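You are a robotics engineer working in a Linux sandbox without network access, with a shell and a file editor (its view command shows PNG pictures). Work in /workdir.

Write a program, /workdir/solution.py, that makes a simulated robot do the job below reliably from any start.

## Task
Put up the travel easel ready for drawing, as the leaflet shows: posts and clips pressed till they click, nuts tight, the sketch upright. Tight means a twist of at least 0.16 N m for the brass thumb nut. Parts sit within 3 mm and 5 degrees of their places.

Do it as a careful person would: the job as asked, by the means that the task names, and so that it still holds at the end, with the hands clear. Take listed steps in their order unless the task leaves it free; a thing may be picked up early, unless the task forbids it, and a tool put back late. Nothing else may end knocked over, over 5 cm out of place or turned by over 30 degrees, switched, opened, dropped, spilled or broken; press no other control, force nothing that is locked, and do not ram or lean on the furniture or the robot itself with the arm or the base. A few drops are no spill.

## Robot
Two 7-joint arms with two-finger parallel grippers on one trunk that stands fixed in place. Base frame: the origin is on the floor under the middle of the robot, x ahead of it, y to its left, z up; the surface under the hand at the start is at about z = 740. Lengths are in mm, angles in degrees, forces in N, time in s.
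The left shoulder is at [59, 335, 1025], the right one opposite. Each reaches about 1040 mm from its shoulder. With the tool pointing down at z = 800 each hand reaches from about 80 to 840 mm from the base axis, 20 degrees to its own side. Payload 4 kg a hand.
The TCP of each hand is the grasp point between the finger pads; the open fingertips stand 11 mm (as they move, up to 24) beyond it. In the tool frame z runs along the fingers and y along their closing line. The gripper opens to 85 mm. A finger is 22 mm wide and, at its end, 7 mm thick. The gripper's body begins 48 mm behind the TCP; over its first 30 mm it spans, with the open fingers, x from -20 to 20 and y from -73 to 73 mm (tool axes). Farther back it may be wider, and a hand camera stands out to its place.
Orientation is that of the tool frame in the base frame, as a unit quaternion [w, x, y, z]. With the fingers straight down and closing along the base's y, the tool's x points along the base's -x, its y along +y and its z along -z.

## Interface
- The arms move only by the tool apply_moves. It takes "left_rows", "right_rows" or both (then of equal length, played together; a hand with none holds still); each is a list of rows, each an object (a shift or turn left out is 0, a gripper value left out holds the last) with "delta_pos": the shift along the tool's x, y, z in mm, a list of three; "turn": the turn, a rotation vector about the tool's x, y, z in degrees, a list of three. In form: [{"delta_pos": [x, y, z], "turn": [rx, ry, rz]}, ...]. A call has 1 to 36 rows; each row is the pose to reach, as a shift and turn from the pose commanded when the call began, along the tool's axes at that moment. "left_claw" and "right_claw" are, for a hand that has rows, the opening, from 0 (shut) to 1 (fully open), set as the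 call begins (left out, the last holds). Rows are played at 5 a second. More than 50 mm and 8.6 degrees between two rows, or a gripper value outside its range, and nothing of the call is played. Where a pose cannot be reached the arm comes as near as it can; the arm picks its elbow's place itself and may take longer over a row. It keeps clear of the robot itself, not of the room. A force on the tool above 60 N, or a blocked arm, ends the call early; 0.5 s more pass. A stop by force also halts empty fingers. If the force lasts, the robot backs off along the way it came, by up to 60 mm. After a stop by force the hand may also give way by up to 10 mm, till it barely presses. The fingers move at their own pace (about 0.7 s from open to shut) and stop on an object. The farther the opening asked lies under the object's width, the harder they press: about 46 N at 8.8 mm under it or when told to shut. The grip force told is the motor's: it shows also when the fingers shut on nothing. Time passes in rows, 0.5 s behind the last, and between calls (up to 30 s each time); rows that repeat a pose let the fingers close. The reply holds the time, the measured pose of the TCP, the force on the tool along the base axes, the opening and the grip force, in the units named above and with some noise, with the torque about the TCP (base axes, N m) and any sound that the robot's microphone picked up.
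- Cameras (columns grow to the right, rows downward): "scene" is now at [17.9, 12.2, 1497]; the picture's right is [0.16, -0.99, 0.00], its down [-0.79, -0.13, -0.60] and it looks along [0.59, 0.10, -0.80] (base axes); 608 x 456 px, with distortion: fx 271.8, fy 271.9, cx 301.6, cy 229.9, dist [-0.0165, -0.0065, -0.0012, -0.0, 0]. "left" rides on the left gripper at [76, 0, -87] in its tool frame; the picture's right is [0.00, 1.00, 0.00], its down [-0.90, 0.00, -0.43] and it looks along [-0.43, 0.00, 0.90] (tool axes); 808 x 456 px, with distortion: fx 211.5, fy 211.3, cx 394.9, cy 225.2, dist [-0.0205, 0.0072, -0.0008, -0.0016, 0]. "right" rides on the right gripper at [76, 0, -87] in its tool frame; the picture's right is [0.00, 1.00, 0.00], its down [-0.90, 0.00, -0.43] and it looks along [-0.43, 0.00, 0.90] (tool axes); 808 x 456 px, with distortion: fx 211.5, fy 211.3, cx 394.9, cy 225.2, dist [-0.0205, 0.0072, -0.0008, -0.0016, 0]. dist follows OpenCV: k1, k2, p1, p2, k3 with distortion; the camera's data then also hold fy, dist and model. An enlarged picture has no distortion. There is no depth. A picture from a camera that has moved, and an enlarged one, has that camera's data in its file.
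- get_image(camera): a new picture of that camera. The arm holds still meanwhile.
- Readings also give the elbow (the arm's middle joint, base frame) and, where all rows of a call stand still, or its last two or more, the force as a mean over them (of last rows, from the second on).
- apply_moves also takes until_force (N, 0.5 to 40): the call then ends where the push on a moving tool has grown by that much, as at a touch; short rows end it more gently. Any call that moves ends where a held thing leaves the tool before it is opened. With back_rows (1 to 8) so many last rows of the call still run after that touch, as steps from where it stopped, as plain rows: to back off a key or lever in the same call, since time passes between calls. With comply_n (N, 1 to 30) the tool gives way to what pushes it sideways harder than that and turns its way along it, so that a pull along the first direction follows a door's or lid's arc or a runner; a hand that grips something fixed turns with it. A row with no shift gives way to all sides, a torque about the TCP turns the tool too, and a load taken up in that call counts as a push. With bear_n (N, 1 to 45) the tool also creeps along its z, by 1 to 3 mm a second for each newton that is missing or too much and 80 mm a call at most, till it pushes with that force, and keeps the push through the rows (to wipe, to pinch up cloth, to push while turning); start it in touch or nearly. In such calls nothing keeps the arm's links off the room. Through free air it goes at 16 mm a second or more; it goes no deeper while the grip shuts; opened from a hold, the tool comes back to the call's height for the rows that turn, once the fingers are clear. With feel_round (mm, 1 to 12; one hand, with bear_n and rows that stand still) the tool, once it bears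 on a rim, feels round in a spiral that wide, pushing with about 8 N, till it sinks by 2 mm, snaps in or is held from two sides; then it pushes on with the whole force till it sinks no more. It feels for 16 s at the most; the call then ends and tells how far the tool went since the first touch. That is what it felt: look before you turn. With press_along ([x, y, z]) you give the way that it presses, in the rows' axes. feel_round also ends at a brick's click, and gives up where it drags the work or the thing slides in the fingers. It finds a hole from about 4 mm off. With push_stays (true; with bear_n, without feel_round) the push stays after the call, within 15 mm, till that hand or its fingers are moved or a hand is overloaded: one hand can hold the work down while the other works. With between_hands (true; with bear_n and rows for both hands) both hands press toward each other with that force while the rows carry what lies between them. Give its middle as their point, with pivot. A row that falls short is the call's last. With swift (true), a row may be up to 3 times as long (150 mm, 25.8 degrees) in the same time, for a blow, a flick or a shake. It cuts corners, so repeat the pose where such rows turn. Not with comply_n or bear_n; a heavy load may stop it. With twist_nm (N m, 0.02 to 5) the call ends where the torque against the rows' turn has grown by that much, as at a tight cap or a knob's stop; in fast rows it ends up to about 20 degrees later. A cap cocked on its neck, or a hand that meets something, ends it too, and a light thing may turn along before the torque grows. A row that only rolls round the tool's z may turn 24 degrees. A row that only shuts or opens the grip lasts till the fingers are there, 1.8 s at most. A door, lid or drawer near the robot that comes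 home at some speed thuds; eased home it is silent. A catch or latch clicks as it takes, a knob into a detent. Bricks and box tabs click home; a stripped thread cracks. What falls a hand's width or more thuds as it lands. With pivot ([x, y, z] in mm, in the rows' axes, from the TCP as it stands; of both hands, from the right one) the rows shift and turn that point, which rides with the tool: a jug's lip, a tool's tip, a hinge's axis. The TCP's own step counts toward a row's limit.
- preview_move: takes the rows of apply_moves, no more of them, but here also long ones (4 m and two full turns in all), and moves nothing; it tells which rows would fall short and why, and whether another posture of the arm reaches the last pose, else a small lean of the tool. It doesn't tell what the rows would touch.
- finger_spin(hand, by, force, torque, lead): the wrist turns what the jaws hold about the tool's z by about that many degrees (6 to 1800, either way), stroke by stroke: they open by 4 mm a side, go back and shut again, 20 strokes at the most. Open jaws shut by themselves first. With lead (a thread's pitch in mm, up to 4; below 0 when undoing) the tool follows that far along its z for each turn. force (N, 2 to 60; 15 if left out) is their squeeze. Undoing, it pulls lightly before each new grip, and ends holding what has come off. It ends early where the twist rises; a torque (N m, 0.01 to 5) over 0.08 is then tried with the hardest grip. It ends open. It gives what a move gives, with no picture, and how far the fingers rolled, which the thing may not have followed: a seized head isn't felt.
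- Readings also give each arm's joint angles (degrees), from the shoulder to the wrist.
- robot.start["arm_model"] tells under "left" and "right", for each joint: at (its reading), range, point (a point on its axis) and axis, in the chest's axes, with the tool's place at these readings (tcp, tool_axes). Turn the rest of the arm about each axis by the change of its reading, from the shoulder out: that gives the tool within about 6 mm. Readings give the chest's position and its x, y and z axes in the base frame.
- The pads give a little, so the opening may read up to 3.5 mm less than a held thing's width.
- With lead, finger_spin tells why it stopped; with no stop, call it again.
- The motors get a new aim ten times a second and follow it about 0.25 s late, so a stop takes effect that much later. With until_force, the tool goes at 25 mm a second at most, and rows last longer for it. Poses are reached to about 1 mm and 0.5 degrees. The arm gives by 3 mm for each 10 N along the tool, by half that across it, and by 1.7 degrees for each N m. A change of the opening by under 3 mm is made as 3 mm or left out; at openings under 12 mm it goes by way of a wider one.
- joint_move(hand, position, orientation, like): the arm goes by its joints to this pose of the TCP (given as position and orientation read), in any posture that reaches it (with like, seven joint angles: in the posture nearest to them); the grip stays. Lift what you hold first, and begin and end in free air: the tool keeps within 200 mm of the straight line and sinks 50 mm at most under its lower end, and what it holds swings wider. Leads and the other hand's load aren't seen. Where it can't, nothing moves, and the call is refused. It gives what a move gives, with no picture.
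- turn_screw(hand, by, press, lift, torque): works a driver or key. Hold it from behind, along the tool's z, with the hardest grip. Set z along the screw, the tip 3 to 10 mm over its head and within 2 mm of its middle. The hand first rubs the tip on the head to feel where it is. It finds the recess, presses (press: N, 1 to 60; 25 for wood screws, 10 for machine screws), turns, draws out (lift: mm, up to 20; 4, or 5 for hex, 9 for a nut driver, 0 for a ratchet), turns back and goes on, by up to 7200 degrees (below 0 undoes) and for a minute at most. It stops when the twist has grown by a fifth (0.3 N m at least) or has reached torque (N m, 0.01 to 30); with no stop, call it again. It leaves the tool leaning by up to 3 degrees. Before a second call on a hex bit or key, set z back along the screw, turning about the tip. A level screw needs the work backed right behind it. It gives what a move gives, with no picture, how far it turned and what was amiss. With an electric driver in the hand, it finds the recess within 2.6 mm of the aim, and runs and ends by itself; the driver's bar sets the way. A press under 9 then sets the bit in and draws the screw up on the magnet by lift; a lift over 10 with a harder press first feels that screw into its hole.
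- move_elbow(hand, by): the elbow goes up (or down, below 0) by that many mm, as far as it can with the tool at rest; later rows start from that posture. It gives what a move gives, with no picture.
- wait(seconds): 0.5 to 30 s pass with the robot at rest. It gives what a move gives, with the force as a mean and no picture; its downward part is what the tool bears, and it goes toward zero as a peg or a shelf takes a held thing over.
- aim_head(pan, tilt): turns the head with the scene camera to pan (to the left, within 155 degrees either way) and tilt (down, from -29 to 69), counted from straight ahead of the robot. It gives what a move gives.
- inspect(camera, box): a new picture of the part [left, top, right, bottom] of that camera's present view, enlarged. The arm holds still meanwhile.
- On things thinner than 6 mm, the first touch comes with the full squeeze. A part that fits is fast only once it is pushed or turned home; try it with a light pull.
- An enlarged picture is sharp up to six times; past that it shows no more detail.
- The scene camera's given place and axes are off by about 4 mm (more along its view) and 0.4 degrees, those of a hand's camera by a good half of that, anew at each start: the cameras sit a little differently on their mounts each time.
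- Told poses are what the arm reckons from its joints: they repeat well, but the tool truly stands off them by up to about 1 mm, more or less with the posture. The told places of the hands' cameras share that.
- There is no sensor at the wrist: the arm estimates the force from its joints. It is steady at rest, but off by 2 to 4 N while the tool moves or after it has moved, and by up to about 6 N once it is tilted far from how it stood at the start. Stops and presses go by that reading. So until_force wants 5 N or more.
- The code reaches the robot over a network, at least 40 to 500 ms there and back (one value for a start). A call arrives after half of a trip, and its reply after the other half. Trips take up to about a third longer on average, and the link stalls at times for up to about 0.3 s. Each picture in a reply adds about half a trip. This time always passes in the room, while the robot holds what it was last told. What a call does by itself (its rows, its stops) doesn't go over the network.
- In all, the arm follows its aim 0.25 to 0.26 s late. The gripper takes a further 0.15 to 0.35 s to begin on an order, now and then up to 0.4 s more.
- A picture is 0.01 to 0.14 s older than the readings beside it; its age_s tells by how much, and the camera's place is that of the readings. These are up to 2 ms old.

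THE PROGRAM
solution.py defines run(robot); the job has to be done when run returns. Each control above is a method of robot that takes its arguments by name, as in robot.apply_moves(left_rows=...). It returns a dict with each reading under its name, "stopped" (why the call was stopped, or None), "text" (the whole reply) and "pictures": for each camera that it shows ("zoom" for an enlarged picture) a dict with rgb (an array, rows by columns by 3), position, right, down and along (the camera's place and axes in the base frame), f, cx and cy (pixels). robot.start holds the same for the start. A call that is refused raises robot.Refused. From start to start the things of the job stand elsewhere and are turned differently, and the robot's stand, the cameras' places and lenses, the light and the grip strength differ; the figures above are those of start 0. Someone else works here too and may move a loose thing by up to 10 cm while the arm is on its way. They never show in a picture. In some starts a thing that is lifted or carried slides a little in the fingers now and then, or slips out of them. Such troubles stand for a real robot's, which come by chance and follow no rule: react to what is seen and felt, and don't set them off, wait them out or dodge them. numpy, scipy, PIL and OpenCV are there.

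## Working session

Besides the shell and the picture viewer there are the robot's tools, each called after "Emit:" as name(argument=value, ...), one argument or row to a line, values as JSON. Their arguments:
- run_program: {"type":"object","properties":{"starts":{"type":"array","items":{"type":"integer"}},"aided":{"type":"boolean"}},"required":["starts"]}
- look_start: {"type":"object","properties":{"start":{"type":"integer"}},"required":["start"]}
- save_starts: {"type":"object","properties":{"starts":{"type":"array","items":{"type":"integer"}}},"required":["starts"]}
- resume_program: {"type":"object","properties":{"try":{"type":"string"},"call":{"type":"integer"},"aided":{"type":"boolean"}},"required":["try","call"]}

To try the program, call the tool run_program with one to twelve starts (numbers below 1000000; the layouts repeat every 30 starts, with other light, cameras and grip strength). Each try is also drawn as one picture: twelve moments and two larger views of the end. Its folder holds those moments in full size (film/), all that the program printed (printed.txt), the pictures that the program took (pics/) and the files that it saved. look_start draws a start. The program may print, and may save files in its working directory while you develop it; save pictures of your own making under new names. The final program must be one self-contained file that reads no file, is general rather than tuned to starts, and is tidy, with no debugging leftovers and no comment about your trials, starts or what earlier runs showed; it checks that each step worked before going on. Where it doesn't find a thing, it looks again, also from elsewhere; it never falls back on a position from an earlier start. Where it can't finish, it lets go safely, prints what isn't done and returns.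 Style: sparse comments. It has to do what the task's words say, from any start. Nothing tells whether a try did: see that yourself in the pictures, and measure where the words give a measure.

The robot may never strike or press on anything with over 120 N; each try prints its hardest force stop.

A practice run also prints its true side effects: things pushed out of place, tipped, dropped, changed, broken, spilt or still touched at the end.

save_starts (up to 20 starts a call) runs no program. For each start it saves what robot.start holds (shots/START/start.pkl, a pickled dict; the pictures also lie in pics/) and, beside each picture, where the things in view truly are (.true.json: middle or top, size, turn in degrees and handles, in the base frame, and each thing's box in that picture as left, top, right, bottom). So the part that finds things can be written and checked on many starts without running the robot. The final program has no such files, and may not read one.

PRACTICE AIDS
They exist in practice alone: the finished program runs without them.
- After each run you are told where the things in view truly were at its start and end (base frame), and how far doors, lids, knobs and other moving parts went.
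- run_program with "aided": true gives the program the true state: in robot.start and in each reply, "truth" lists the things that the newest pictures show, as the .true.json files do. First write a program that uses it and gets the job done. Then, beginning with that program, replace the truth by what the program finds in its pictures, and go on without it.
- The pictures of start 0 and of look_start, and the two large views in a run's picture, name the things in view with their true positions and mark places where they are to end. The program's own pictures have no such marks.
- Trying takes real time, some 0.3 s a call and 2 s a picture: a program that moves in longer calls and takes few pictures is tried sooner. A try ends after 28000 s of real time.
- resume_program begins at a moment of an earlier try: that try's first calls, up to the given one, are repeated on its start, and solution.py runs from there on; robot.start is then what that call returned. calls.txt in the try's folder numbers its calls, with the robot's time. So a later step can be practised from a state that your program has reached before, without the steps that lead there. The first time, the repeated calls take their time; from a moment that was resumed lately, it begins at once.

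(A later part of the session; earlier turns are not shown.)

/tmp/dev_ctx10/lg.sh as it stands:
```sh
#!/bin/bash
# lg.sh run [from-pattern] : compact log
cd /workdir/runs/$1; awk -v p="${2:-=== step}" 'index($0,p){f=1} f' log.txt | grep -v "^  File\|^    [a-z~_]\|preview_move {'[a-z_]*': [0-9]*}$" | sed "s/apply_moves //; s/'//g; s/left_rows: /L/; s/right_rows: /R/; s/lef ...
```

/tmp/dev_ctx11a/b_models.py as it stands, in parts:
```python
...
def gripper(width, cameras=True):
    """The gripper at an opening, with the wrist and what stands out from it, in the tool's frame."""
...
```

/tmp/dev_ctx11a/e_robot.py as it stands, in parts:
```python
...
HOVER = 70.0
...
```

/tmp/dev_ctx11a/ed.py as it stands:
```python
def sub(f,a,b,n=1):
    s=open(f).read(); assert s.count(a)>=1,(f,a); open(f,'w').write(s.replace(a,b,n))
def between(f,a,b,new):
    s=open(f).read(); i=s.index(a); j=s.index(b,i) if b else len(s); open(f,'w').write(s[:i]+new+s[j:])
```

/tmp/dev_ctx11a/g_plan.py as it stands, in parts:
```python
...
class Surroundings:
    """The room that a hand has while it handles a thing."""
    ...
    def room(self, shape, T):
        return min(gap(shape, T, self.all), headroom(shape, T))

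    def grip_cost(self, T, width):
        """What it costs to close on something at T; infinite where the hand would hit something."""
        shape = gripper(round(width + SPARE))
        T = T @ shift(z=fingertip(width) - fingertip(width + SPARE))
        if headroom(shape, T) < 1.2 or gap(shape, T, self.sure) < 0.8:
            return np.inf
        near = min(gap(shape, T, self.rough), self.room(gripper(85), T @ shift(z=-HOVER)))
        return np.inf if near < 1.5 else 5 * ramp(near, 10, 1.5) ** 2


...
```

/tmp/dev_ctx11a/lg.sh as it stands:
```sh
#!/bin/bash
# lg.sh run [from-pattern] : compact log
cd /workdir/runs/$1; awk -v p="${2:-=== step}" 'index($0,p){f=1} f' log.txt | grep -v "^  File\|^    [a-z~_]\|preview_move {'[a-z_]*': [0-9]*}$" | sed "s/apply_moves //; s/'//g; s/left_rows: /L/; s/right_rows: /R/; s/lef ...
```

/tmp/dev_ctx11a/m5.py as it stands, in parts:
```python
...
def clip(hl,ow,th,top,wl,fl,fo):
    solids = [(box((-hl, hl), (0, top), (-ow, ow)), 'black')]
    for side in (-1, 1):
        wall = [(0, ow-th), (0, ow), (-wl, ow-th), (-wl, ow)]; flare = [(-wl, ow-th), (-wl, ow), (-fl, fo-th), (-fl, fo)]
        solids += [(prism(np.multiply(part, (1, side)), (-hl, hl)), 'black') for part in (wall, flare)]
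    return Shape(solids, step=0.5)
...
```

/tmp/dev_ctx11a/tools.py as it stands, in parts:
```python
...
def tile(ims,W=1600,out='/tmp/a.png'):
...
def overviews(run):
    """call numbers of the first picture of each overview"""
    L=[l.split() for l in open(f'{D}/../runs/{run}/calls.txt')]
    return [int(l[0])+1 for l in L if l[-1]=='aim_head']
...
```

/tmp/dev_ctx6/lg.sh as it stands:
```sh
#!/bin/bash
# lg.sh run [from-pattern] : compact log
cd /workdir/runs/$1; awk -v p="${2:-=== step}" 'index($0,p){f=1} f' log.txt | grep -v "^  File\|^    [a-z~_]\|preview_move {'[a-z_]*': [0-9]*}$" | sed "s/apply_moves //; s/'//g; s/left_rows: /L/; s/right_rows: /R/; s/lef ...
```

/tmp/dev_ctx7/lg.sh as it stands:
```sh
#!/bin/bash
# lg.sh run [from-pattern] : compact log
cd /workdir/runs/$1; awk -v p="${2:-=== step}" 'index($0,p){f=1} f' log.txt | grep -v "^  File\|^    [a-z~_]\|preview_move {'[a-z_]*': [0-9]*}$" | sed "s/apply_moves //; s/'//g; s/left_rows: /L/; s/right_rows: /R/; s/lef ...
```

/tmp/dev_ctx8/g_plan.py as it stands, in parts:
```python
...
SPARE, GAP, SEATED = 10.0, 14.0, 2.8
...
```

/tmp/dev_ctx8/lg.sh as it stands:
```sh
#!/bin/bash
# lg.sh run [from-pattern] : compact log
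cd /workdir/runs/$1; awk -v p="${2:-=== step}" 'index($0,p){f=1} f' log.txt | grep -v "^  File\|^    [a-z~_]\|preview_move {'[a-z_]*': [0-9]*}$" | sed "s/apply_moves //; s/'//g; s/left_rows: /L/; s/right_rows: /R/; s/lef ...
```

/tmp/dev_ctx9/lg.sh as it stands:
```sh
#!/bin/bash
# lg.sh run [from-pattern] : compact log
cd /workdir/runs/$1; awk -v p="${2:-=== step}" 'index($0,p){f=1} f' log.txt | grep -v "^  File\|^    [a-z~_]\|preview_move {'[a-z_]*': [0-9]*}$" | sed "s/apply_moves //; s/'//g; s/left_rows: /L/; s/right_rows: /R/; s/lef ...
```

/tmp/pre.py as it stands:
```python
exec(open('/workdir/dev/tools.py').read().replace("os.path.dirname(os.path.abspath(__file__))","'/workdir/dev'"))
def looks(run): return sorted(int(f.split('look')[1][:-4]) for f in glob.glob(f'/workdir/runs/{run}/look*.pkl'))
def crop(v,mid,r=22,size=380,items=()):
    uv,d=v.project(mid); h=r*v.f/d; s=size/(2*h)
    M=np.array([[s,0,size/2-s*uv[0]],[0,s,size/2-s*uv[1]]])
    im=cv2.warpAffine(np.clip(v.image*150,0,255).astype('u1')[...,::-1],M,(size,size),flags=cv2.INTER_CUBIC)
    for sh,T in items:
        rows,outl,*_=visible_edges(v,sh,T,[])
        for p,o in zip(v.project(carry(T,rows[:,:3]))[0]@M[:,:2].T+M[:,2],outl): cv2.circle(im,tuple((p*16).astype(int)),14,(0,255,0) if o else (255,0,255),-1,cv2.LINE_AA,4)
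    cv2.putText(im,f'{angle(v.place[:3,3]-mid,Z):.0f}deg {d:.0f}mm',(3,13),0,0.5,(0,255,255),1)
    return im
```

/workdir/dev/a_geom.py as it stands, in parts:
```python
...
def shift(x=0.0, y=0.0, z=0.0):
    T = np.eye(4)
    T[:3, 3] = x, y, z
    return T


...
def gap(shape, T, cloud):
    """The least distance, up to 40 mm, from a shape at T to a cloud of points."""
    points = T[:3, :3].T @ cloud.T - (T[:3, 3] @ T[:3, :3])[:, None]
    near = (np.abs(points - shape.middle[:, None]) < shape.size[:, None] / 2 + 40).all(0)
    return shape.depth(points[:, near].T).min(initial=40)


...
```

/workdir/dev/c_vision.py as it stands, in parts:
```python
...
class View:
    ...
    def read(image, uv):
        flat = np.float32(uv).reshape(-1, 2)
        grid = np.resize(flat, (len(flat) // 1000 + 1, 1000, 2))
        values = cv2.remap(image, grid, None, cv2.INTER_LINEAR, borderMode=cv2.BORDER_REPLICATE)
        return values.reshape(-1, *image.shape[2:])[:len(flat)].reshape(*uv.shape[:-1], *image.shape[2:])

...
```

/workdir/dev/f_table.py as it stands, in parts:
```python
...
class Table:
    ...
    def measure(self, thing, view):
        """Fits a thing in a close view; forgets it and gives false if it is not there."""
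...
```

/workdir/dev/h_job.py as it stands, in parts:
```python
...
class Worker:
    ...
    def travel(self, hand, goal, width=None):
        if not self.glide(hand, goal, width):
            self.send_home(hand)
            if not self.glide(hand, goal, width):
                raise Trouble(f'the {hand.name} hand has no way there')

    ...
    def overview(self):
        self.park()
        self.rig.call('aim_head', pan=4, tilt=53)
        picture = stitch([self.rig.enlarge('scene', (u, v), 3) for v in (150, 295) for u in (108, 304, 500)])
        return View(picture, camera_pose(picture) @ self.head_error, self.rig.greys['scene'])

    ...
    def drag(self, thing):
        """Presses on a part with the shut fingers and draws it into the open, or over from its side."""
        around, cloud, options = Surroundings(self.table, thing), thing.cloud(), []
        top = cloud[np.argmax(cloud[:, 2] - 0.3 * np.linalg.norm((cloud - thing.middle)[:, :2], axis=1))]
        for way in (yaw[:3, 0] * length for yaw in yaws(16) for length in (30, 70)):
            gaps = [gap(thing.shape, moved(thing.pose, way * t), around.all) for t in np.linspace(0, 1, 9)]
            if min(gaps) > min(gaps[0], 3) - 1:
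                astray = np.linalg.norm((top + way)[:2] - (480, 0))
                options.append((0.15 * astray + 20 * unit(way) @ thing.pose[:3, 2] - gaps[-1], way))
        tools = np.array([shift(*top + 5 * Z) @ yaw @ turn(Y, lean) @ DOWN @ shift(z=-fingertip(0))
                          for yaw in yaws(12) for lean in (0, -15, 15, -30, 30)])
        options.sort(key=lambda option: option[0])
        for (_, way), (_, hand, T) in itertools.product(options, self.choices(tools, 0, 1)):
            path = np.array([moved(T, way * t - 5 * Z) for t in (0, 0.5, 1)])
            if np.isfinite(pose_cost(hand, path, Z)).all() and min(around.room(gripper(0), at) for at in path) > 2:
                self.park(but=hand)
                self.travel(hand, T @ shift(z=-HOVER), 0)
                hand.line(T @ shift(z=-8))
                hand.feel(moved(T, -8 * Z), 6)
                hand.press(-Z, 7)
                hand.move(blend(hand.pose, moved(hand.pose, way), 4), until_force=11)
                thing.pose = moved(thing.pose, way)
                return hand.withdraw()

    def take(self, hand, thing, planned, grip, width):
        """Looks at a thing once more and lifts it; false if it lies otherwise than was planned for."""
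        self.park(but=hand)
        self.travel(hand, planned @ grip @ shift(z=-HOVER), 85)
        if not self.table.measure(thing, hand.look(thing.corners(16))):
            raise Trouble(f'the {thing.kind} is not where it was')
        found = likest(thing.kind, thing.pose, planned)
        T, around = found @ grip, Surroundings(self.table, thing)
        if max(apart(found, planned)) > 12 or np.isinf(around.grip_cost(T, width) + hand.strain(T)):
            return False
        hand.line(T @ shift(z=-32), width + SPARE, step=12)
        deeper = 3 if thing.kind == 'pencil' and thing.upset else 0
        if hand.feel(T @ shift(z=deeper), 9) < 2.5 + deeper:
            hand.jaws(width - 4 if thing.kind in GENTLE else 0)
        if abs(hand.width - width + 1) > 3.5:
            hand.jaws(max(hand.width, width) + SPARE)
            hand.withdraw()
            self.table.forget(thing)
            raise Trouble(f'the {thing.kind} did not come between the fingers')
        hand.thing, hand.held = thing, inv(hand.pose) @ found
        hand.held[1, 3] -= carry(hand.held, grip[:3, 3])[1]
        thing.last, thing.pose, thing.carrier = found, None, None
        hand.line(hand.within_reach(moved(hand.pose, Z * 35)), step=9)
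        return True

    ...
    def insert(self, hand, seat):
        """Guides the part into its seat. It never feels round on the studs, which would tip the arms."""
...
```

```bash
cd /workdir/dev; for r in 024_start12 024_start14 024_start16 025_start23 028_start124 030_start160; do echo "== $r"; cat ../runs/$r/printed.txt | head -8; grep -n -B7 -A1 "left the tool" ../runs/$r/log.txt | grep -v preview | grep -B8 -A1 "\(pad\|board\) slipped" | cut -c1-170 | tail -7; done; ls ../runs/028_start124 | head -20;  ls ../runs/028_start124/film
```

```text
== 024_start12
the rail: the rail is not where it was
the pad: the pad slipped out
the pad: the pad is not to be seen
the pad: the pad is not to be seen
the pad: the pad is not to be seen
the pad: the pad is not to be seen
the pad: the pad is not to be seen
the pad: the pad is not to be seen
591-   #314 apply_moves {'left_rows': 1, 'left_claw': 0.0} t987 p[655.7,510.1,891.6] F[-1.3,1.2,-2.7] w8.7 g37.5 j[-36,45,-27,76,13,50,25]
592-   #315 apply_moves {'left_rows': 5} t989 p[655.3,509.7,926.5] F[0.6,0.8,-4.0] w8.7 g38.1 j[-36,43,-27,73,12,55,26]
593-     fits 0.85/0.47 0.85/0.47 0.64/0.47 0.64/0.47 0.85/0.47 0.78/0.47
594-     took True [-33.   -4.1 142. ] r[-89.6 -11.7 -11.8]
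595-> insert left the pad
597:   #317 apply_moves {'left_rows': 18} t991 p[655.2,510.0,1064.6] F[0.4,2.0,0.8] w0.0 g30.7 j[-34,38,-28,55,10,77,27] STOP stopped in row 4 (left hand): the held thing
598-! insert: the pad slipped out
== 024_start14
the right arm: the easel is not where it was
the board: the board slipped out
dropped clip [ 357. -168.  964.] E [ 336. -146.  224.]
the left clip: the clip slipped out
the right clip: the clip cannot be gripped
the right clip: the clip cannot be gripped
the right clip: the clip cannot be gripped
the right clip: the clip cannot be gripped
512-   #264 apply_moves {'left_rows': 6, 'left_claw': 1.0} t890 p[547.6,573.5,971.2] F[-0.6,-0.5,-1.3] w85.2 g0.0 j[-27,35,0,71,0,74,19]
513-   #266 apply_moves {'left_rows': 5, 'left_claw': 0.19} t892 p[547.4,574.4,934.2] F[-0.1,-0.1,-0.2] w16.0 g0.0 j[-27,37,0,75,0,68,20]
514-   #267 apply_moves {'left_rows': 13, 'until_force': 9} t896 p[547.6,573.5,901.1] F[1.6,-0.8,0.6] w16.0 g0.1 j[-26,39,0,78,0,63,20]
515-     feel left -0.6
516-   #268 apply_moves {'left_rows': 1, 'left_claw': 0.0} t898 p[547.6,573.6,901.4] F[1.6,-0.8,0.9] w6.0 g41.6 j[-26,39,0,78,0,63,19]
517:   #269 apply_moves {'left_rows': 5} t899 p[547.5,574.1,936.3] F[-0.5,-0.5,-0.1] w0.0 g31.7 j[-27,37,0,75,0,68,20] STOP stopped in row 5 (left hand): the held thing l
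518-! take: the board slipped out
== 024_start16
the ledge: the ledge slipped out
the pad: the pad slipped out
dropped clip [ 505. -344.  827.] E [ 424. -125.   87.]
the left clip: the clip slipped out
the left clip: the clip did not come between the fingers
dropped clip [ 376. -269.  827.] E [ 339. -255.   89.]
the right clip: the clip slipped out
the right clip: the clip is not to be seen
560-   #292 apply_moves {'left_rows': 7, 'left_claw': 1.0} t888 p[489.2,463.6,960.1] F[-0.1,2.3,0.0] w84.8 g0.0 j[-34,18,-12,105,-9,48,51]
561-   #294 apply_moves {'left_rows': 5, 'left_claw': 0.22} t890 p[497.1,459.2,923.1] F[1.0,0.1,1.3] w19.2 g0.1 j[-33,21,-12,108,-10,40,51]
562-   #295 apply_moves {'left_rows': 13, 'until_force': 9} t893 p[505.3,456.3,892.4] F[-0.3,-0.5,1.5] w19.2 g0.1 j[-32,25,-12,108,-9,36,51]
563-     feel left 0.2
564-   #296 apply_moves {'left_rows': 1, 'left_claw': 0.0} t894 p[505.3,456.3,892.5] F[-0.3,-0.6,1.7] w9.1 g46.0 j[-32,25,-12,108,-9,36,51]
565:   #297 apply_moves {'left_rows': 5} t896 p[505.3,456.5,927.1] F[-0.2,0.1,-1.2] w0.0 g34.3 j[-32,22,-12,106,-9,42,50] STOP stopped in row 5 (left hand): the held thin
566-! take: the pad slipped out
== 025_start23
the board: the board slipped out
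the left clip: it is not in its place
the right clip: the easel is not where it was
the right clip: the easel is not where it was
the bottle: the bottle slipped out
The easel is ready.
on easel: 17, calls 616, real 1826 s
531-   #274 apply_moves {'left_rows': 5, 'left_claw': 0.19} t920 p[568.7,517.5,933.2] F[1.3,2.3,-0.5] w15.8 g0.1 j[-20,36,1,76,-1,67,30]
532-   #275 apply_moves {'left_rows': 13, 'until_force': 9} t924 p[568.3,518.6,901.9] F[-0.4,0.0,1.5] w15.8 g0.2 j[-20,38,1,79,-1,63,30]
533-     feel left 0.2
534-   #276 apply_moves {'left_rows': 1, 'left_claw': 0.0} t925 p[568.6,518.6,902.1] F[-1.0,0.0,0.9] w6.1 g35.1 j[-20,38,1,78,-1,63,30]
535:   #277 apply_moves {'left_rows': 5} t927 p[568.7,518.9,937.5] F[1.0,1.8,-0.9] w0.0 g28.5 j[-20,36,1,76,-1,68,30] STOP stopped in row 5 (left hand): the held thing le
536-! take: the board slipped out
--
== 028_start124
the left arm: the arm slipped out
the right nut: the easel is not where it was
the pad: the pad slipped out
the pad: the pad is not to be seen
the pad: the pad is not to be seen
the pad: the pad is not to be seen
the pad: the pad is not to be seen
the pad: the pad is not to be seen
637-   #331 apply_moves {'left_rows': 1, 'left_claw': 0.0} t1054 p[471.4,338.7,893.1] F[3.0,-0.4,2.0] w9.2 g42.6 j[7,24,11,108,-6,48,-11]
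638-   #332 apply_moves {'left_rows': 5} t1055 p[471.7,338.6,927.6] F[0.6,0.1,0.1] w8.8 g42.7 j[7,21,11,105,-5,54,-12]
639-     fits 1.00/0.55
640-     took True [ -1.4  -4.6 147.1] r[-89.9  -0.3  -0.5]
641-> insert left the pad
643:   #334 apply_moves {'left_rows': 21} t1057 p[471.6,337.6,1066.2] F[3.6,-0.7,-0.1] w0.0 g34.2 j[8,13,12,88,-2,78,-14] STOP stopped in row 4 (left hand): the held thin
644-! insert: the pad slipped out
== 030_start160
the pad: the pad slipped out
The easel is ready.
on easel: 17, calls 500, real 1935 s
581-   #291 apply_moves {'left_rows': 16, 'left_claw': 1.0} t931 p[453.6,437.3,958.6] F[1.0,-0.9,-0.5] w84.8 g0.1 j[-9,10,8,116,-4,40,9]
582-   #293 apply_moves {'left_rows': 5, 'left_claw': 0.22} t933 p[463.5,440.0,922.9] F[-0.8,-0.7,1.2] w18.9 g0.1 j[-10,14,8,118,-6,34,11]
583-   #294 apply_moves {'left_rows': 13, 'until_force': 9} t936 p[472.4,440.8,892.4] F[0.7,0.2,0.1] w18.9 g0.2 j[-11,18,7,119,-8,27,12]
584-     feel left 0.1
585-   #295 apply_moves {'left_rows': 1, 'left_claw': 0.0} t938 p[472.4,440.8,892.6] F[0.6,0.2,0.2] w9.2 g43.1 j[-11,18,6,119,-8,27,12]
586:   #296 apply_moves {'left_rows': 5} t940 p[473.0,441.0,928.3] F[0.9,-0.6,0.3] w0.0 g34.0 j[-10,15,8,116,-6,34,10] STOP stopped in row 5 (left hand): the held thing l
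587-! take: the pad slipped out
calls.txt
film
film.png
log.txt
look1.pkl
look103.pkl
look113.pkl
look121.pkl
look128.pkl
look135.pkl
look142.pkl
look147.pkl
look150.pkl
look167.pkl
look168.pkl
look175.pkl
look182.pkl
look187.pkl
look190.pkl
look197.pkl
00_0s.png
01_59s.png
02_106s.png
03_173s.png
04_249s.png
05_352s.png
06_493s.png
07_822s.png
08_1112s.png
09_1372s.png
10_1605s.png
11_1845s.png
```

```bash
cd /workdir/dev; cat > /tmp/v1.py <<'EOF'
exec(open('/tmp/pre.py').read())
ims=[]
for run in ['024_start12','028_start124']:
    n=overviews(run)[-1]; v=overview(run,n)
    im=np.clip(v.image*150,0,255).astype('u1')[...,::-1]
    ims.append(np.ascontiguousarray(im[150:720,100:890]))
tile(ims)
EOF
python /tmp/v1.py
```

```text
(no output)
```

View /tmp/a.png

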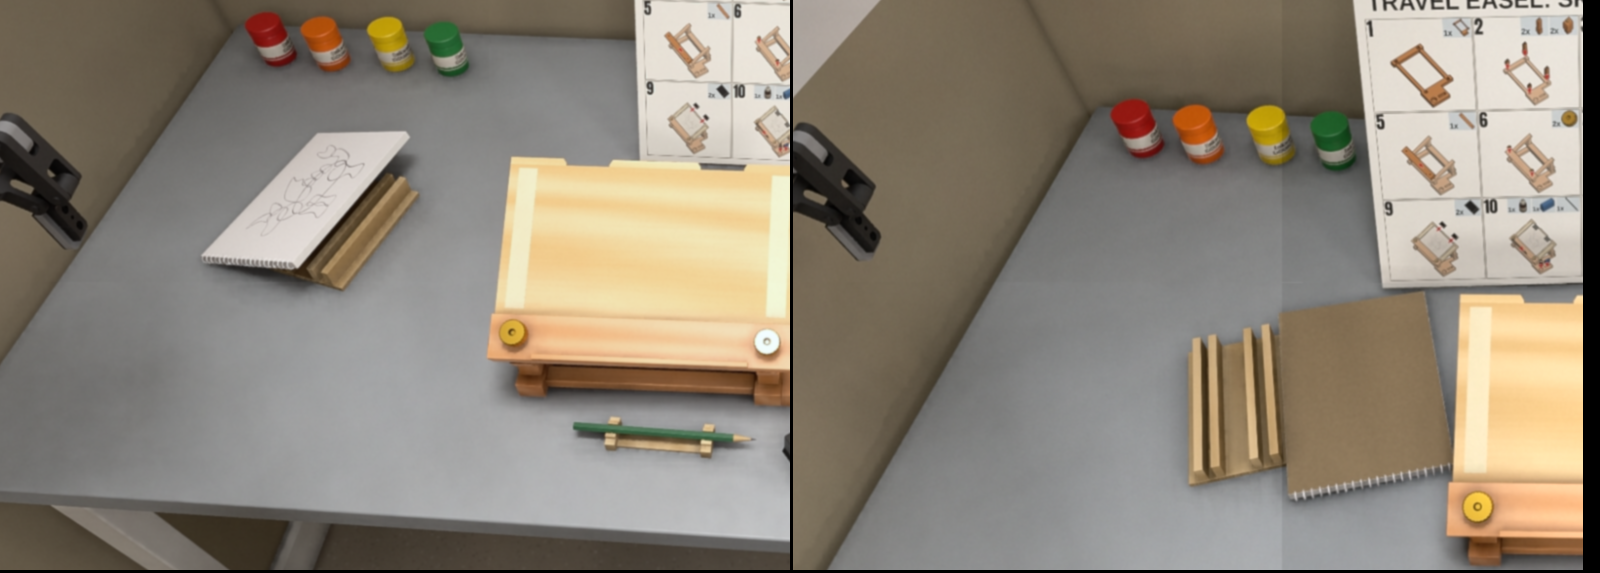

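```bash
cd /workdir/dev; for f in ../runs/02[6-9]*/printed.txt ../runs/030*/printed.txt; do r=$(basename $(dirname $f)); n=$(grep -vc "^The easel is ready\|^on easel" $f); [ $n -gt 0 ] && { echo "== $r"; grep -v "^on easel\|^The easel is ready" $f | uniq -c | cut -c5-110; }; done; cat /tmp/o1.txt /tmp/o2.txt | cut -c1-14,50-
```

```text
== 026_start31
  1 bottle #43 None FAIL [' is not to be seen', ' is not to be seen', ' is not to be seen', ' is not to be
  1 7, in _lab
  1     if thing.pose is None or again or w.easel.pose is None: w.find_lost(kind)
  1                                                             ~~~~~~~~~~~^^^^^^
  1   File "solution.py", line 2070, in g
  1     r = f(self, *a, **k)
  1   File "solution.py", line 1530, in find_lost
  1     self.survey()
  1     ~~~~~~~~~~~^^
  1   File "solution.py", line 2070, in g
  1     r = f(self, *a, **k)
  1   File "solution.py", line 1524, in survey
  1     self.table.find_lost(view)
  1     ~~~~~~~~~~~~~~~~~~~~^^^^^^
  1   File "solution.py", line 1228, in find_lost
  1     self.find(thing, view, area, any_way)
  1     ~~~~~~~~~^^^^^^^^^^^^^^^^^^^^^^^^^^^^
  1   File "solution.py", line 1178, in find
  1     fits = [fit] * (fit.good and (area is AREA or fit.support > 0.7) and fit.score > 0.28)
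  1            ~~~~~~^~~~~~~~~~~~~~~~~~~~~~~~~~~~~~~~~~~~~~~~~~~~~~~~~~~~~~~~~~~~~~~~~~~~~~~~~
  1 TypeError: can't multiply sequence by non-int of type 'numpy.bool'
  1 
== 026_start32
  1 7, in _lab
  1     if thing.pose is None or again or w.easel.pose is None: w.find_lost(kind)
  1                                                             ~~~~~~~~~~~^^^^^^
  1   File "solution.py", line 2070, in g
  1     r = f(self, *a, **k)
  1   File "solution.py", line 1530, in find_lost
  1     self.survey()
  1     ~~~~~~~~~~~^^
  1   File "solution.py", line 2070, in g
  1     r = f(self, *a, **k)
  1   File "solution.py", line 1524, in survey
  1     self.table.find_lost(view)
  1     ~~~~~~~~~~~~~~~~~~~~^^^^^^
  1   File "solution.py", line 1228, in find_lost
  1     self.find(thing, view, area, any_way)
  1     ~~~~~~~~~^^^^^^^^^^^^^^^^^^^^^^^^^^^^
  1   File "solution.py", line 1178, in find
  1     fits = [fit] * (fit.good and (area is AREA or fit.support > 0.7) and fit.score > 0.28)
  1            ~~~~~~^~~~~~~~~~~~~~~~~~~~~~~~~~~~~~~~~~~~~~~~~~~~~~~~~~~~~~~~~~~~~~~~~~~~~~~~~
  1 TypeError: can't multiply sequence by non-int of type 'numpy.bool'
  1 
== 026_start33
  1 7, in _lab
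  1     if thing.pose is None or again or w.easel.pose is None: w.find_lost(kind)
  1                                                             ~~~~~~~~~~~^^^^^^
  1   File "solution.py", line 2070, in g
  1     r = f(self, *a, **k)
  1   File "solution.py", line 1530, in find_lost
  1     self.survey()
  1     ~~~~~~~~~~~^^
  1   File "solution.py", line 2070, in g
  1     r = f(self, *a, **k)
  1   File "solution.py", line 1524, in survey
  1     self.table.find_lost(view)
  1     ~~~~~~~~~~~~~~~~~~~~^^^^^^
  1   File "solution.py", line 1228, in find_lost
  1     self.find(thing, view, area, any_way)
  1     ~~~~~~~~~^^^^^^^^^^^^^^^^^^^^^^^^^^^^
  1   File "solution.py", line 1178, in find
  1     fits = [fit] * (fit.good and (area is AREA or fit.support > 0.7) and fit.score > 0.28)
  1            ~~~~~~^~~~~~~~~~~~~~~~~~~~~~~~~~~~~~~~~~~~~~~~~~~~~~~~~~~~~~~~~~~~~~~~~~~~~~~~~
  1 TypeError: can't multiply sequence by non-int of type 'numpy.bool'
  1 
== 026_start34
  1 .find_lost()
  1     ~~~~~~~~~~~~~~^^
  1   File "solution.py", line 2070, in g
  1     r = f(self, *a, **k)
  1   File "solution.py", line 1530, in find_lost
  1     self.survey()
  1     ~~~~~~~~~~~^^
  1   File "solution.py", line 2070, in g
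  1     r = f(self, *a, **k)
  1   File "solution.py", line 1525, in survey
  1     if self.confirm(view, self.table.known(*known)):
  1        ~~~~~~~~~~~~^^^^^^^^^^^^^^^^^^^^^^^^^^^^^^^^
  1   File "solution.py", line 1512, in confirm
  1     self.table.find(thing.carrier or thing, close, np.add.outer(spot[:2], (-170, 170)))
  1     ~~~~~~~~~~~~~~~^^^^^^^^^^^^^^^^^^^^^^^^^^^^^^^^^^^^^^^^^^^^^^^^^^^^^^^^^^^^^^^^^^^^
  1   File "solution.py", line 1178, in find
  1     fits = [fit] * (fit.good and (area is AREA or fit.support > 0.7) and fit.score > 0.28)
  1            ~~~~~~^~~~~~~~~~~~~~~~~~~~~~~~~~~~~~~~~~~~~~~~~~~~~~~~~~~~~~~~~~~~~~~~~~~~~~~~~
  1 TypeError: can't multiply sequence by non-int of type 'numpy.bool'
  1 
== 027_start31
  1 bottle #69 [ 619 -186  764] up[ 8 -5 -4] FAIL [' could not be gripped where ', ' is not to be seen']
  1 pencil #408 [494 163 761] up[ 1  0 10] FAIL [' did not come between finger', ' did not come between fi
  1 short post #524 [513 -47 750] up[10  0  0] ok [' could not be gripped where ']
  1 short post #577 [553  80 750] up[-10   0   0] ok [' could not be gripped where ']
  1 clip #851 [696 139 751] up[ 0 -1 10] ok [' could not be gripped where ', ' could not be gripped where 
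  1 arm #1004 [ 628 -127  749] up[-10   0  -1] ok [' could not be gripped where ']
  1 ledge #1224 [604 364 753] up[ 0  0 10] ok ['CRASH', 'OpenCV(4.12.0) /io/opencv/mo', ' slipped out']
== 027_start32
  1 ledge #43 [583 239 753] up[ 0  0 10] ok [' slipped out', 'CRASH', 'OpenCV(4.12.0) /io/opencv/mo']
  1 tall post #137 None FAIL ['unseen', 'unseen', 'unseen', 'unseen']
  1 nut #380 [ 737 -242  747] up[ 0  0 10] ok [' did not come between finger', ' slipped out']
  1 short post #698 [ 428 -246  750] up[  0 -10   0] ok [' could not be gripped where ']
  1 short post #766 [596  52 750] up[-10   0   0] ok [' did not come between finger']
  1 pencil #878 [411  10 743] up[ 0  0 10] FAIL [' did not come between finger', ' did not come between fi
== 027_start33
  1 nut #371 [ 624 -138  754] up[10 -2 -1] ok [' did not come between finger', ' does not keep still']
  1 bottle #730 [693  37 754] up[10  0  0] FAIL [' could not be gripped where ', ' could not be gripped wh
  1 pencil #1110 [465  18 743] up[ 0  0 10] FAIL [' could not be gripped where ', ' could not be gripped w
== 027_start34
  1 bottle #220 [ 390 -433  754] up[10  0  0] ok [' could not be gripped where ', ' could not be gripped w
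  1 eraser #342 None FAIL ['left hand stopped short: sto', 'left hand stopped short: sto', 'left hand stop
  1 nut #350 [800 410 750] up[8 0 7] FAIL ['left hand stopped short: sto', 'left hand stopped short: sto',
  1 ledge #358 [412 246 753] up[ 0  0 10] FAIL ['left hand stopped short: sto', 'left hand stopped short: 
  1 short post #366 [ 592 -248  750] up[10  0  0] FAIL ['left hand stopped short: sto', 'left hand stopped
  1 rail #374 [360 178 746] up[ 0  0 10] FAIL ['left hand stopped short: sto', 'left hand stopped short: s
  1 clip #382 [ 413 -435  753] up[ 0 10  0] FAIL ['left hand stopped short: sto', 'left hand stopped short
  1 pencil #418 [265  43 759] up[-1  0 10] FAIL [' did not come between finger', ' did not come between fi
== 028_start115
  1 the left nut: the easel is not where it was
  3 the left nut: it is not in its place
  4 the right nut: it is not in its place
  1 the right nut: the easel is not where it was
  3 the right nut: it is not in its place
  1 Not done: the right nut, the board, the pad, the left clip, the right clip, the eraser, the bottle, th
== 028_start120
  8 the left nut: the easel is not where it was
  1 Not done: the left nut, the right nut, the board, the pad, the left clip, the right clip, the eraser, 
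== 028_start121
  1 the left clip: the clip slipped out
  7 the left clip: joint_move was refused: it found no way there; nothing moved
  1 Not done: the left clip, the right clip, the eraser, the bottle, the pencil.
== 028_start122
  1 the rail: the rail did not come between the fingers
== 028_start123
  1 the left clip: the clip did not come between the fingers
  2 the pencil: the easel is not where it was
== 028_start124
  1 the left arm: the arm slipped out
  1 the right nut: the easel is not where it was
  1 the pad: the pad slipped out
  7 the pad: the pad is not to be seen
  1 Not done: the pad, the left clip, the right clip, the eraser, the bottle, the pencil.
== 028_start125
  1 the right clip: it is not in its place
  2 the pencil: the easel is not where it was
== 028_start126
  1 the left clip: the clip did not come between the fingers
== 029_start145
  1 the left short post: the short post slipped out
  1 the left short post: the short post did not come between the fingers
  1 the right short post: the short post could not be gripped where it lay
  1 the left arm: the arm slipped out
  1 the right clip: it is not in its place
== 029_start150
  1 the left clip: the clip did not come between the fingers
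  1 the bottle: the bottle slipped out
== 029_start152
  1 the right short post: the short post did not come between the fingers
  1 the right arm: the arm slipped out
  1 the left nut: the nut slipped out
  1 the bottle: the bottle slipped out
== 029_start154
  1 the ledge: the ledge is not where it was
  1 the pencil: the pencil did not come between the fingers
== 029_start155
  1 the left clip: the clip did not come between the fingers
== 030_start157
  1 the left short post: the short post is not where it was
  8 the right short post: the short post could not be gripped where it lay
  1 Not done: the right short post, the rail, the left arm, the right arm, the ledge, the left nut, the ri
== 030_start158
  1 the right short post: the short post did not come between the fingers
  1 the left nut: the nut slipped out
  2 the right nut: the nut could not be gripped where it lay
  1 the right nut: the nut slipped out
  1 the left clip: it is not in its place
== 030_start159
  1 the left short post: the short post did not come between the fingers
  2 the right short post: the short post could not be gripped where it lay
  1 the ledge: it is not in its place
  7 the ledge: the ledge is not to be seen
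  1 Not done: the ledge, the left nut, the right nut, the board, the pad, the left clip, the right clip, t
== 030_start160
  1 the pad: the pad slipped out
== 030_start161
  1 the ledge: the ledge did not come between the fingers
== 030_start163
  1 the left short post: the short post did not come between the fingers
== 030_start165
  1 the left nut: the right hand stopped short: None
  1 the pencil: the pencil slipped out
== 030_start167
  2 the ledge: the left hand stopped short: None
  1 the bottle: the bottle slipped out
022_start19 323  0.2 ] ['bottle [622. -84. 776.] d999']
022_start25 310.23] ['nut [216.  90. 746.] d338', 'clip [274. -30. 753.] d350']
023_start3 32s -0.22] []
022_start15 333 -0.12] ['nut [240.  77. 746.] d332']
022_start2 33s.44] []
023_start10 337 -0.25] []
```

```bash
cd /workdir/dev; for r in 030_start159 030_start158 029_start145; do echo "=== $r"; grep -n "^> drag" ../runs/$r/log.txt | cut -d: -f1 | while read n; do sed -n "$((n-2)),$((n+16))p" ../runs/$r/log.txt | grep -v preview | sed "s/apply_moves //; s/'//g; s/ j\[[-0-9,]*\]//" | cut -c1-160; echo --; done; done
```

```text
=== 030_start159
   plan short post at [ 407. -376.  750.] up [100   0   0] cost inf 2.9s []
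   plan short post at [ 407. -376.  750.] up [100   0   0] cost inf 7.5s []
> drag short post
   #138 {right_rows: 13, right_claw: 0.0} t445 p[417.8,-398.1,857.0] F[0.2,-1.3,-0.6] w0.0 g37.8
   #139 {right_rows: 4} t447 p[410.9,-385.1,796.4] F[-0.3,-1.2,-0.2] w0.0 g37.5
   #140 {right_rows: 9, until_force: 6} t450 p[410.4,-382.5,785.7] F[0.6,-1.5,-0.5] w0.0 g37.9 STOP stopped in row 7 (right hand): the force on the tool changed
     feel left 4.9
   #141 {right_rows: 6, bear_n: 6.8, press_along: [0.26, -0.0, 0.97]} t452 p[410.7,-382.8,785.6] F[-0.3,-1.4,7.2] w0.0 g37.2
   #142 {right_rows: 18, until_force: 11} t455 p[411.8,-353.0,785.7] F[-0.4,-2.4,-0.1] w0.0 g37.6 STOP stopped in row 10 (right hand): the force on the tool cha
   #143 {right_rows: 6} t458 p[420.9,-368.8,853.4] F[2.3,0.8,-0.7] w0.0 g37.8
! attempt: the short post could not be gripped where it lay
> attempt the right short post 
> find_lost 
> survey 
> send_home right
   #145 {right_rows: 9, right_claw: 1.0} t461 p[400.0,-570.5,1029.8] F[-0.2,0.7,1.2] w85.0 g0.1
   #146 aim_head {pan: 4, tilt: 53}
--
   plan short post at [ 407. -353.  750.] up [100   0   0] cost inf 0.8s []
   plan short post at [ 407. -353.  750.] up [100   0   0] cost inf 2.9s []
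> drag short post
> send_home left
   #159 {left_rows: 21, left_claw: 1.0} t506 p[453.1,324.5,1015.1] F[-0.2,0.3,-2.1] w85.0 g0.1
   #160 {left_rows: 10, left_claw: 1.0} t509 p[399.9,570.4,1029.3] F[-0.3,-1.1,0.5] w85.0 g0.0
   #162 {right_rows: 9, right_claw: 0.0} t513 p[419.3,-375.7,855.3] F[-0.9,-0.5,0.6] w0.0 g26.9
   #163 {right_rows: 4} t515 p[410.8,-361.5,796.7] F[1.3,-1.7,-0.8] w0.0 g26.4
   #164 {right_rows: 9, until_force: 6} t518 p[410.8,-359.4,785.7] F[0.6,-2.6,-0.2] w0.0 g26.3 STOP stopped in row 7 (right hand): the force on the tool changed
     feel left 5.0
   #165 {right_rows: 6, bear_n: 6.2, press_along: [0.26, -0.0, 0.97]} t520 p[411.2,-359.8,785.6] F[-0.6,-2.9,5.0] w0.0 g36.4
   #166 {right_rows: 8, until_force: 11} t523 p[400.2,-332.6,785.6] F[0.9,-5.2,4.6] w0.0 g36.9
   #167 {right_rows: 6} t525 p[408.4,-348.0,851.5] F[2.0,-1.2,-2.0] w0.0 g26.1
! attempt: the short post could not be gripped where it lay
> attempt the right short post 
> find_lost 
> survey 
--
=== 030_start158
   plan nut at [ 437. -212.  747.] up [   0    0 -100] cost inf 3.2s []
   plan nut at [ 437. -212.  747.] up [   0    0 -100] cost inf 4.5s []
> drag nut
! attempt: the nut could not be gripped where it lay
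> attempt the right nut 
> find_lost 
> survey 
> send_home right
   #296 {right_rows: 21, right_claw: 1.0} t744 p[487.1,-333.1,998.9] F[1.2,2.1,1.0] w85.3 g0.0
   #297 {right_rows: 11, right_claw: 1.0} t747 p[400.1,-570.7,1030.6] F[-0.1,1.5,0.6] w85.3 g0.1
   #298 joint_move {hand: right, position: [400.0, -570.0, 1030.0], orientation: [-0.0, 1.0, -0.08, -0.0], like: [-35, 20, 0, 88, 0, 72, 26]} t749 p[399.6,-570.
   #299 aim_head {pan: 4, tilt: 53}
   #307 {left_rows: 14, left_claw: 1.0} t756 p[868.6,590.9,960.0] F[1.8,-1.9,1.4] w85.3 g0.1
   #311 {left_rows: 3, left_claw: 1.0} t760 p[852.6,558.1,959.9] F[-0.2,-0.3,0.3] w85.3 g0.0
   #315 {left_rows: 3, left_claw: 1.0} t763 p[842.9,572.2,959.9] F[-0.9,-1.0,1.3] w85.3 g0.1
--
   plan nut at [ 430. -214.  752.] up [100   0   0] cost inf 2.5s []
   plan nut at [ 430. -214.  752.] up [100   0   0] cost inf 4.2s []
> drag nut
   #345 {left_rows: 21, left_claw: 0.0} t811 p[399.0,-201.7,886.0] F[0.2,1.8,1.9] w0.0 g30.6
   #346 {left_rows: 9, left_claw: 0.0} t814 p[430.0,-212.7,863.4] F[-0.6,0.7,2.2] w0.0 g30.1
   #347 {left_rows: 4} t815 p[429.5,-212.4,801.3] F[0.2,-0.2,0.2] w0.0 g30.4
   #348 {left_rows: 9, until_force: 6} t818 p[429.9,-212.6,786.1] F[0.3,0.6,5.1] w0.0 g30.0
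     feel left 1.3
   #349 {left_rows: 6, bear_n: 7.2, press_along: [0.0, -0.01, 1.0]} t820 p[429.9,-212.6,786.0] F[0.1,1.2,6.6] w0.0 g30.9
   #350 {left_rows: 18, until_force: 11} t824 p[360.5,-212.7,782.8] F[2.0,-0.1,1.4] w0.0 g30.6
   #351 {left_rows: 6} t825 p[359.7,-212.4,853.1] F[1.6,-1.0,-0.2] w0.0 g29.9
! attempt: the nut could not be gripped where it lay
> attempt the right nut 
> find_lost 
> survey 
> send_home left
   #353 {left_rows: 21, left_claw: 1.0} t830 p[439.2,411.9,991.9] F[0.9,-0.8,1.2] w85.3 g0.0
--
=== 029_start145
   plan short post at [636. 135. 750.] up [-100    0    0] cost inf 0.8s []
   plan short post at [636. 135. 750.] up [-100    0    0] cost inf 2.8s []
> drag short post
! attempt: the short post could not be gripped where it lay
> attempt the right short post 
> find_lost 
> survey 
> send_home left
   #217 {left_rows: 16, left_claw: 1.0} t507 p[400.0,570.3,1031.0] F[0.2,0.0,-0.3] w85.2 g0.1
   #218 joint_move {hand: left, position: [400.0, 570.0, 1030.0], orientation: [0.0, 1.0, 0.08, -0.0], like: [-35, 20, 0, 88, 0, 72, 26]} t509 p[399.8,570.1,103
   #219 aim_head {pan: 4, tilt: 53}
   #227 {left_rows: 13, left_claw: 1.0} t524 p[802.4,699.0,963.1] F[-1.8,-0.8,-1.0] w85.2 g0.0
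   #231 {left_rows: 21, left_claw: 1.0} t549 p[627.9,245.1,1007.4] F[-1.3,0.5,1.0] w85.2 g0.1
   #232 {left_rows: 10, left_claw: 1.0} t552 p[570.5,94.2,962.8] F[-1.4,-0.4,2.8] w85.2 g0.1
   plan short post at [600. 145. 754.] up [ 47  79 -40] cost 15.9 0.9s [(0, 138, R, 90, 3.0, 2.4), (138, 5, L, 45, 1.1, 3.4), (5, 1, L, 0, 0.0, 0.0)]
> take right short post   
--
```

```bash
cd /workdir/dev; for r in 030_start165 030_start167; do echo "=== $r"; grep -n "stopped short: None" ../runs/$r/log.txt | grep attempt | cut -d: -f1 | while read n; do sed -n "$((n-9)),$((n))p" ../runs/$r/log.txt | sed "s/apply_moves //; s/'//g" | cut -c1-330; echo --; done; done
```

```text
=== 030_start165
     feel left 2.9
   #264 finger_spin {hand: right, by: 1800, lead: 1, torque: 0.22} t712 p[334.6,311.7,854.4] F[-0.6,0.3,-1.3] w35.6 g0.2 j[91,62,38,51,-9,66,-161] | fingers rolled: 780.0 / strokes: 5
   #265 finger_spin {hand: right, by: 1800, lead: 1, torque: 0.22} t783 p[334.3,311.2,853.4] F[1.7,0.8,0.5] w35.6 g0.0 j[90,62,35,51,-8,65,-162] | fingers rolled: 900.0 / strokes: 6
   #266 finger_spin {hand: right, by: 1800, lead: 1, torque: 0.22} t835 p[334.4,310.8,852.4] F[0.3,2.2,-0.3] w36.4 g0.0 j[82,60,13,50,14,66,-64] STOP the twist at the wrist rose to the torque asked for | fingers rolled: 476.0 / strokes: 5 / stopped: the twist at the wrist rose to the torque asked for
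> let_go right
   #267 {right_rows: 1, right_claw: 0.55} t837 p[334.4,310.7,852.3] F[0.3,2.2,-0.3] w46.4 g0.1 j[82,60,13,50,14,66,-64]
   #268 {right_rows: 6} t838 p[310.1,312.0,904.2] F[0.9,0.9,0.2] w46.4 g0.0 j[84,56,13,48,14,72,-63] | right hand out of reach, approached as far as the arm can: row 5 (row 5: the arm would meet the other arm; short by 13.0 mm and 0.0 degrees)
   #269 {right_rows: 3} t839 p[310.4,311.8,903.8] F[0.9,0.9,0.1] w46.4 g0.0 j[84,56,13,48,14,72,-63] | right hand out of reach, approached as far as the arm can: row 1 (row 1: the arm would meet the other arm; short by 6.0 mm and 0.0 degrees)
! let_go: the right hand stopped short: None
! attempt: the right hand stopped short: None
--
=== 030_start167
> send_home right
   #225 preview_move {right_rows: 21}
   #226 {right_rows: 21, right_claw: 1.0} t575 p[400.3,-569.6,1030.1] F[0.2,-0.4,-1.0] w85.2 g0.1 j[-36,16,-1,91,0,74,26]
   #227 {right_rows: 2, right_claw: 1.0} t576 p[400.2,-569.5,1030.0] F[0.1,-0.8,-1.3] w85.2 g0.0 j[-36,16,-1,91,0,73,26]
   #228 preview_move {left_rows: 10}
   #229 {left_rows: 11, left_claw: 1.0} t580 p[619.8,424.8,850.6] F[-11.3,2.2,27.6] w85.6 g1.3 j[-9,45,-1,77,3,57,-2]
   #230 {left_rows: 3} t581 p[620.8,425.0,850.6] F[-13.1,3.3,48.2] w85.6 g1.7 j[-10,44,-1,77,3,57,-1]
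! take: the left hand stopped short: None
     fits 
! attempt: the left hand stopped short: None
--
> attempt the ledge 
> find_lost 
> survey 
> send_home left
   #231 preview_move {left_rows: 9}
   #232 {left_rows: 10, left_claw: 1.0} t585 p[404.5,582.9,994.5] F[1.3,0.6,-0.6] w85.2 g0.0 j[-40,22,-3,89,-1,73,30]
! send_home: the left hand stopped short: None
! survey: the left hand stopped short: None
! find_lost: the left hand stopped short: None
! attempt: the left hand stopped short: None
--
```

```bash
cd /workdir/dev; ./lg.sh 029_start154 "=== step 16" 170 | sed 's/ j\[[-0-9,]*\]//' | head -34; grep -h -A8 "> take .* pencil" ../runs/02[89]*/log.txt ../runs/030*/log.txt | grep "claw': 0.0}" | sed 's/.* p\[/[/; s/ j\[.*//' | head -30
```

```text
=== step 16 the pencil call 428 real 1613
> put the pencil
> attempt the pencil 
   plan pencil at [269.  52. 756.] up [  0   0 100] cost 0.3 1.6s [(0, 1, R, 0, 0.2, 0.2)]
> take right pencil   
> send_home left
   #430 {L21, claw: 1.0} t1239 p[439.7,372.8,993.4] F[0.2,-0.5,-0.2] w85.2 g0.0
   #431 {L8, claw: 1.0} t1242 p[399.7,569.7,1030.1] F[1.5,-0.4,0.0] w85.2 g0.0
   #433 {R21, claw: 1.0} t1247 p[299.2,-94.4,907.3] F[0.1,0.5,0.4] w85.2 g0.1
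   #434 {R7, claw: 1.0} t1249 p[270.0,53.4,849.0] F[-0.8,0.7,0.3] w85.2 g0.0
   #436 {R5, claw: 0.2} t1252 p[269.2,50.7,810.4] F[-1.1,0.2,0.8] w17.7 g0.0
   #437 {R13, until_force: 9} t1256 p[268.7,52.0,778.8] F[-0.5,1.5,1.3] w17.7 g0.1
     feel left 0.6
   #438 {R1, claw: 0.0} t1258 p[268.8,54.4,782.7] F[-2.8,0.1,9.2] w0.0 g26.8
   #439 {R1, claw: 0.2} t1260 p[268.8,54.2,782.8] F[-0.3,0.3,0.2] w16.8 g0.1
   #440 {R6} t1262 p[269.1,51.9,848.3] F[-1.6,0.7,-0.7] w16.8 g0.0
   #441 {R2} t1263 p[268.8,53.9,852.6] F[-2.3,-0.2,-1.5] w16.8 g0.2
! take: the pencil did not come between the fingers
     fits 0.85/0.73 0.85/0.73 0.64/0.73 0.65/0.73 0.85/0.73 0.64/0.73 0.61/0.62 0.67/0.60 0.54/0.63 0.58/0.66 0.65/0.60 0.58/0.67
! attempt: the pencil did not come between the fingers
> attempt the pencil 
> find_lost 
> survey 
> send_home right
   #443 {R21, claw: 1.0} t1268 p[433.9,-420.8,988.2] F[-2.0,2.9,-0.5] w84.8 g0.1
   #444 {R7, claw: 1.0} t1270 p[400.1,-570.1,1030.4] F[-0.7,1.4,-0.6] w84.8 g0.1
   #445 aim_head {pan: 4, tilt: 53}
   #453 {R21, claw: 1.0} t1281 p[293.0,-55.6,982.8] F[-1.8,1.7,-0.6] w84.8 g0.0
   #454 {R7, claw: 1.0} t1283 p[219.7,83.3,969.8] F[-1.3,-0.9,0.0] w84.8 g0.2
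   plan pencil at [271.  53. 756.] up [  0   0 100] cost 0.4 1.7s [(0, 1, L, 0, 0.2, 0.2)]
> take left pencil   
> send_home right
   #457 {R21, claw: 1.0} t1291 p[426.7,-425.1,1015.7] F[-0.4,1.2,-1.1] w84.8 g0.1
   #458 {R7, claw: 1.0} t1294 p[399.4,-570.0,1030.0] F[-1.8,0.9,0.6] w84.8 g0.1
[428.0,35.6,776.1] F[0.5,-0.5,0.9] w7.2 g48.5
[428.8,32.4,777.0] F[-2.5,0.7,-0.1] w7.2 g48.6
[426.9,39.9,776.2] F[0.9,1.2,0.8] w7.2 g48.8
[324.3,148.7,777.9] F[1.0,0.8,1.4] w7.7 g39.8
[321.6,103.3,776.3] F[0.5,0.0,0.9] w7.0 g39.8
[300.0,80.8,775.8] F[-1.7,1.2,1.4] w8.4 g38.1
[264.2,149.3,776.1] F[-0.6,1.1,0.1] w7.8 g37.3
[438.7,186.0,776.1] F[0.1,0.7,1.3] w8.6 g42.8
[423.5,34.6,773.1] F[1.7,0.2,0.7] w7.2 g35.1
[300.3,80.0,776.4] F[0.1,-0.8,-0.1] w8.4 g41.9
[314.6,4.3,775.2] F[-0.1,1.3,0.0] w7.5 g37.7
[415.7,28.9,774.0] F[-0.5,-1.2,0.8] w7.3 g41.5
[316.2,189.0,775.8] F[-1.2,1.1,-0.7] w7.1 g46.4
[251.6,209.6,776.1] F[2.8,1.1,-0.4] w8.4 g35.4
[259.7,212.3,775.3] F[1.4,0.3,0.7] w7.6 g35.7
```

```bash
cd /workdir/dev; cat > /tmp/e1.py <<'EOF'
import sys; sys.path.insert(0,'/workdir/dev')
from ed import *
sub('h_job.py',"deeper = 3 if thing.kind == 'pencil' and thing.upset else 0","deeper = 1.5 * (1 + thing.upset) if thing.kind == 'pencil' else 0")
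sub('h_job.py',"until_force=11)","until_force=16)")
sub('g_plan.py',"""        near = min(gap(shape, T, self.rough), self.room(gripper(85), T @ shift(z=-HOVER)))
""","""        near = min(gap(shape, T, self.rough), self.room(shape, T @ shift(z=-HOVER)))
""")
sub('g_plan.py',"""    def grip_cost(self, T, width):
""","""    def opening(self, T, width):
        \"\"\"How far the hand opens at T: fully, for the camera's sake, if there is room.\"\"\"
        return 85 if self.room(gripper(85), T) > 10 else width + SPARE

    def grip_cost(self, T, width):
""")
sub('h_job.py',"""        self.travel(hand, planned @ grip @ shift(z=-HOVER), 85)
        if not self.table.measure(""","""        around, above = Surroundings(self.table, thing), planned @ grip @ shift(z=-HOVER)
        self.travel(hand, above, around.opening(above, width))
        if not self.table.measure(""")
sub('h_job.py',"""        T, around = found @ grip, Surroundings(self.table, thing)
""","""        T = found @ grip
""")
EOF
python /tmp/e1.py; sleep 420; cat /tmp/o1.txt /tmp/o2.txt | sed 's/head \[[^]]*\] \[[^]]*\]//' | grep -v "\[\]$"; cat /tmp/o1.txt /tmp/o2.txt | wc -l
```

```text
022_start19 32s  ['bottle [622. -84. 776.] d999']
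022_start25 31s  ['nut [216.  90. 746.] d338', 'clip [274. -30. 753.] d350']
023_start5 34s  ['nut [ 477. -266.  747.] d202']
026_start34 33s  ['nut [ 238. -115.  746.] d386']
022_start15 33s  ['nut [240.  77. 746.] d332']
023_start4 32s  ['nut [ 231. -115.  746.] d390']
023_start7 32s  ['leaflet [835.  42. 871.] d44']
024_start17 35s  ['nut [ 418. -223.  746.] d205']
025_start22 32s  ['nut [ 325. -244.  746.] d292']
025_start26 33s  ['cradle [267.  61. 749.] d999', 'pencil [268.  61. 756.] d999']
35
```

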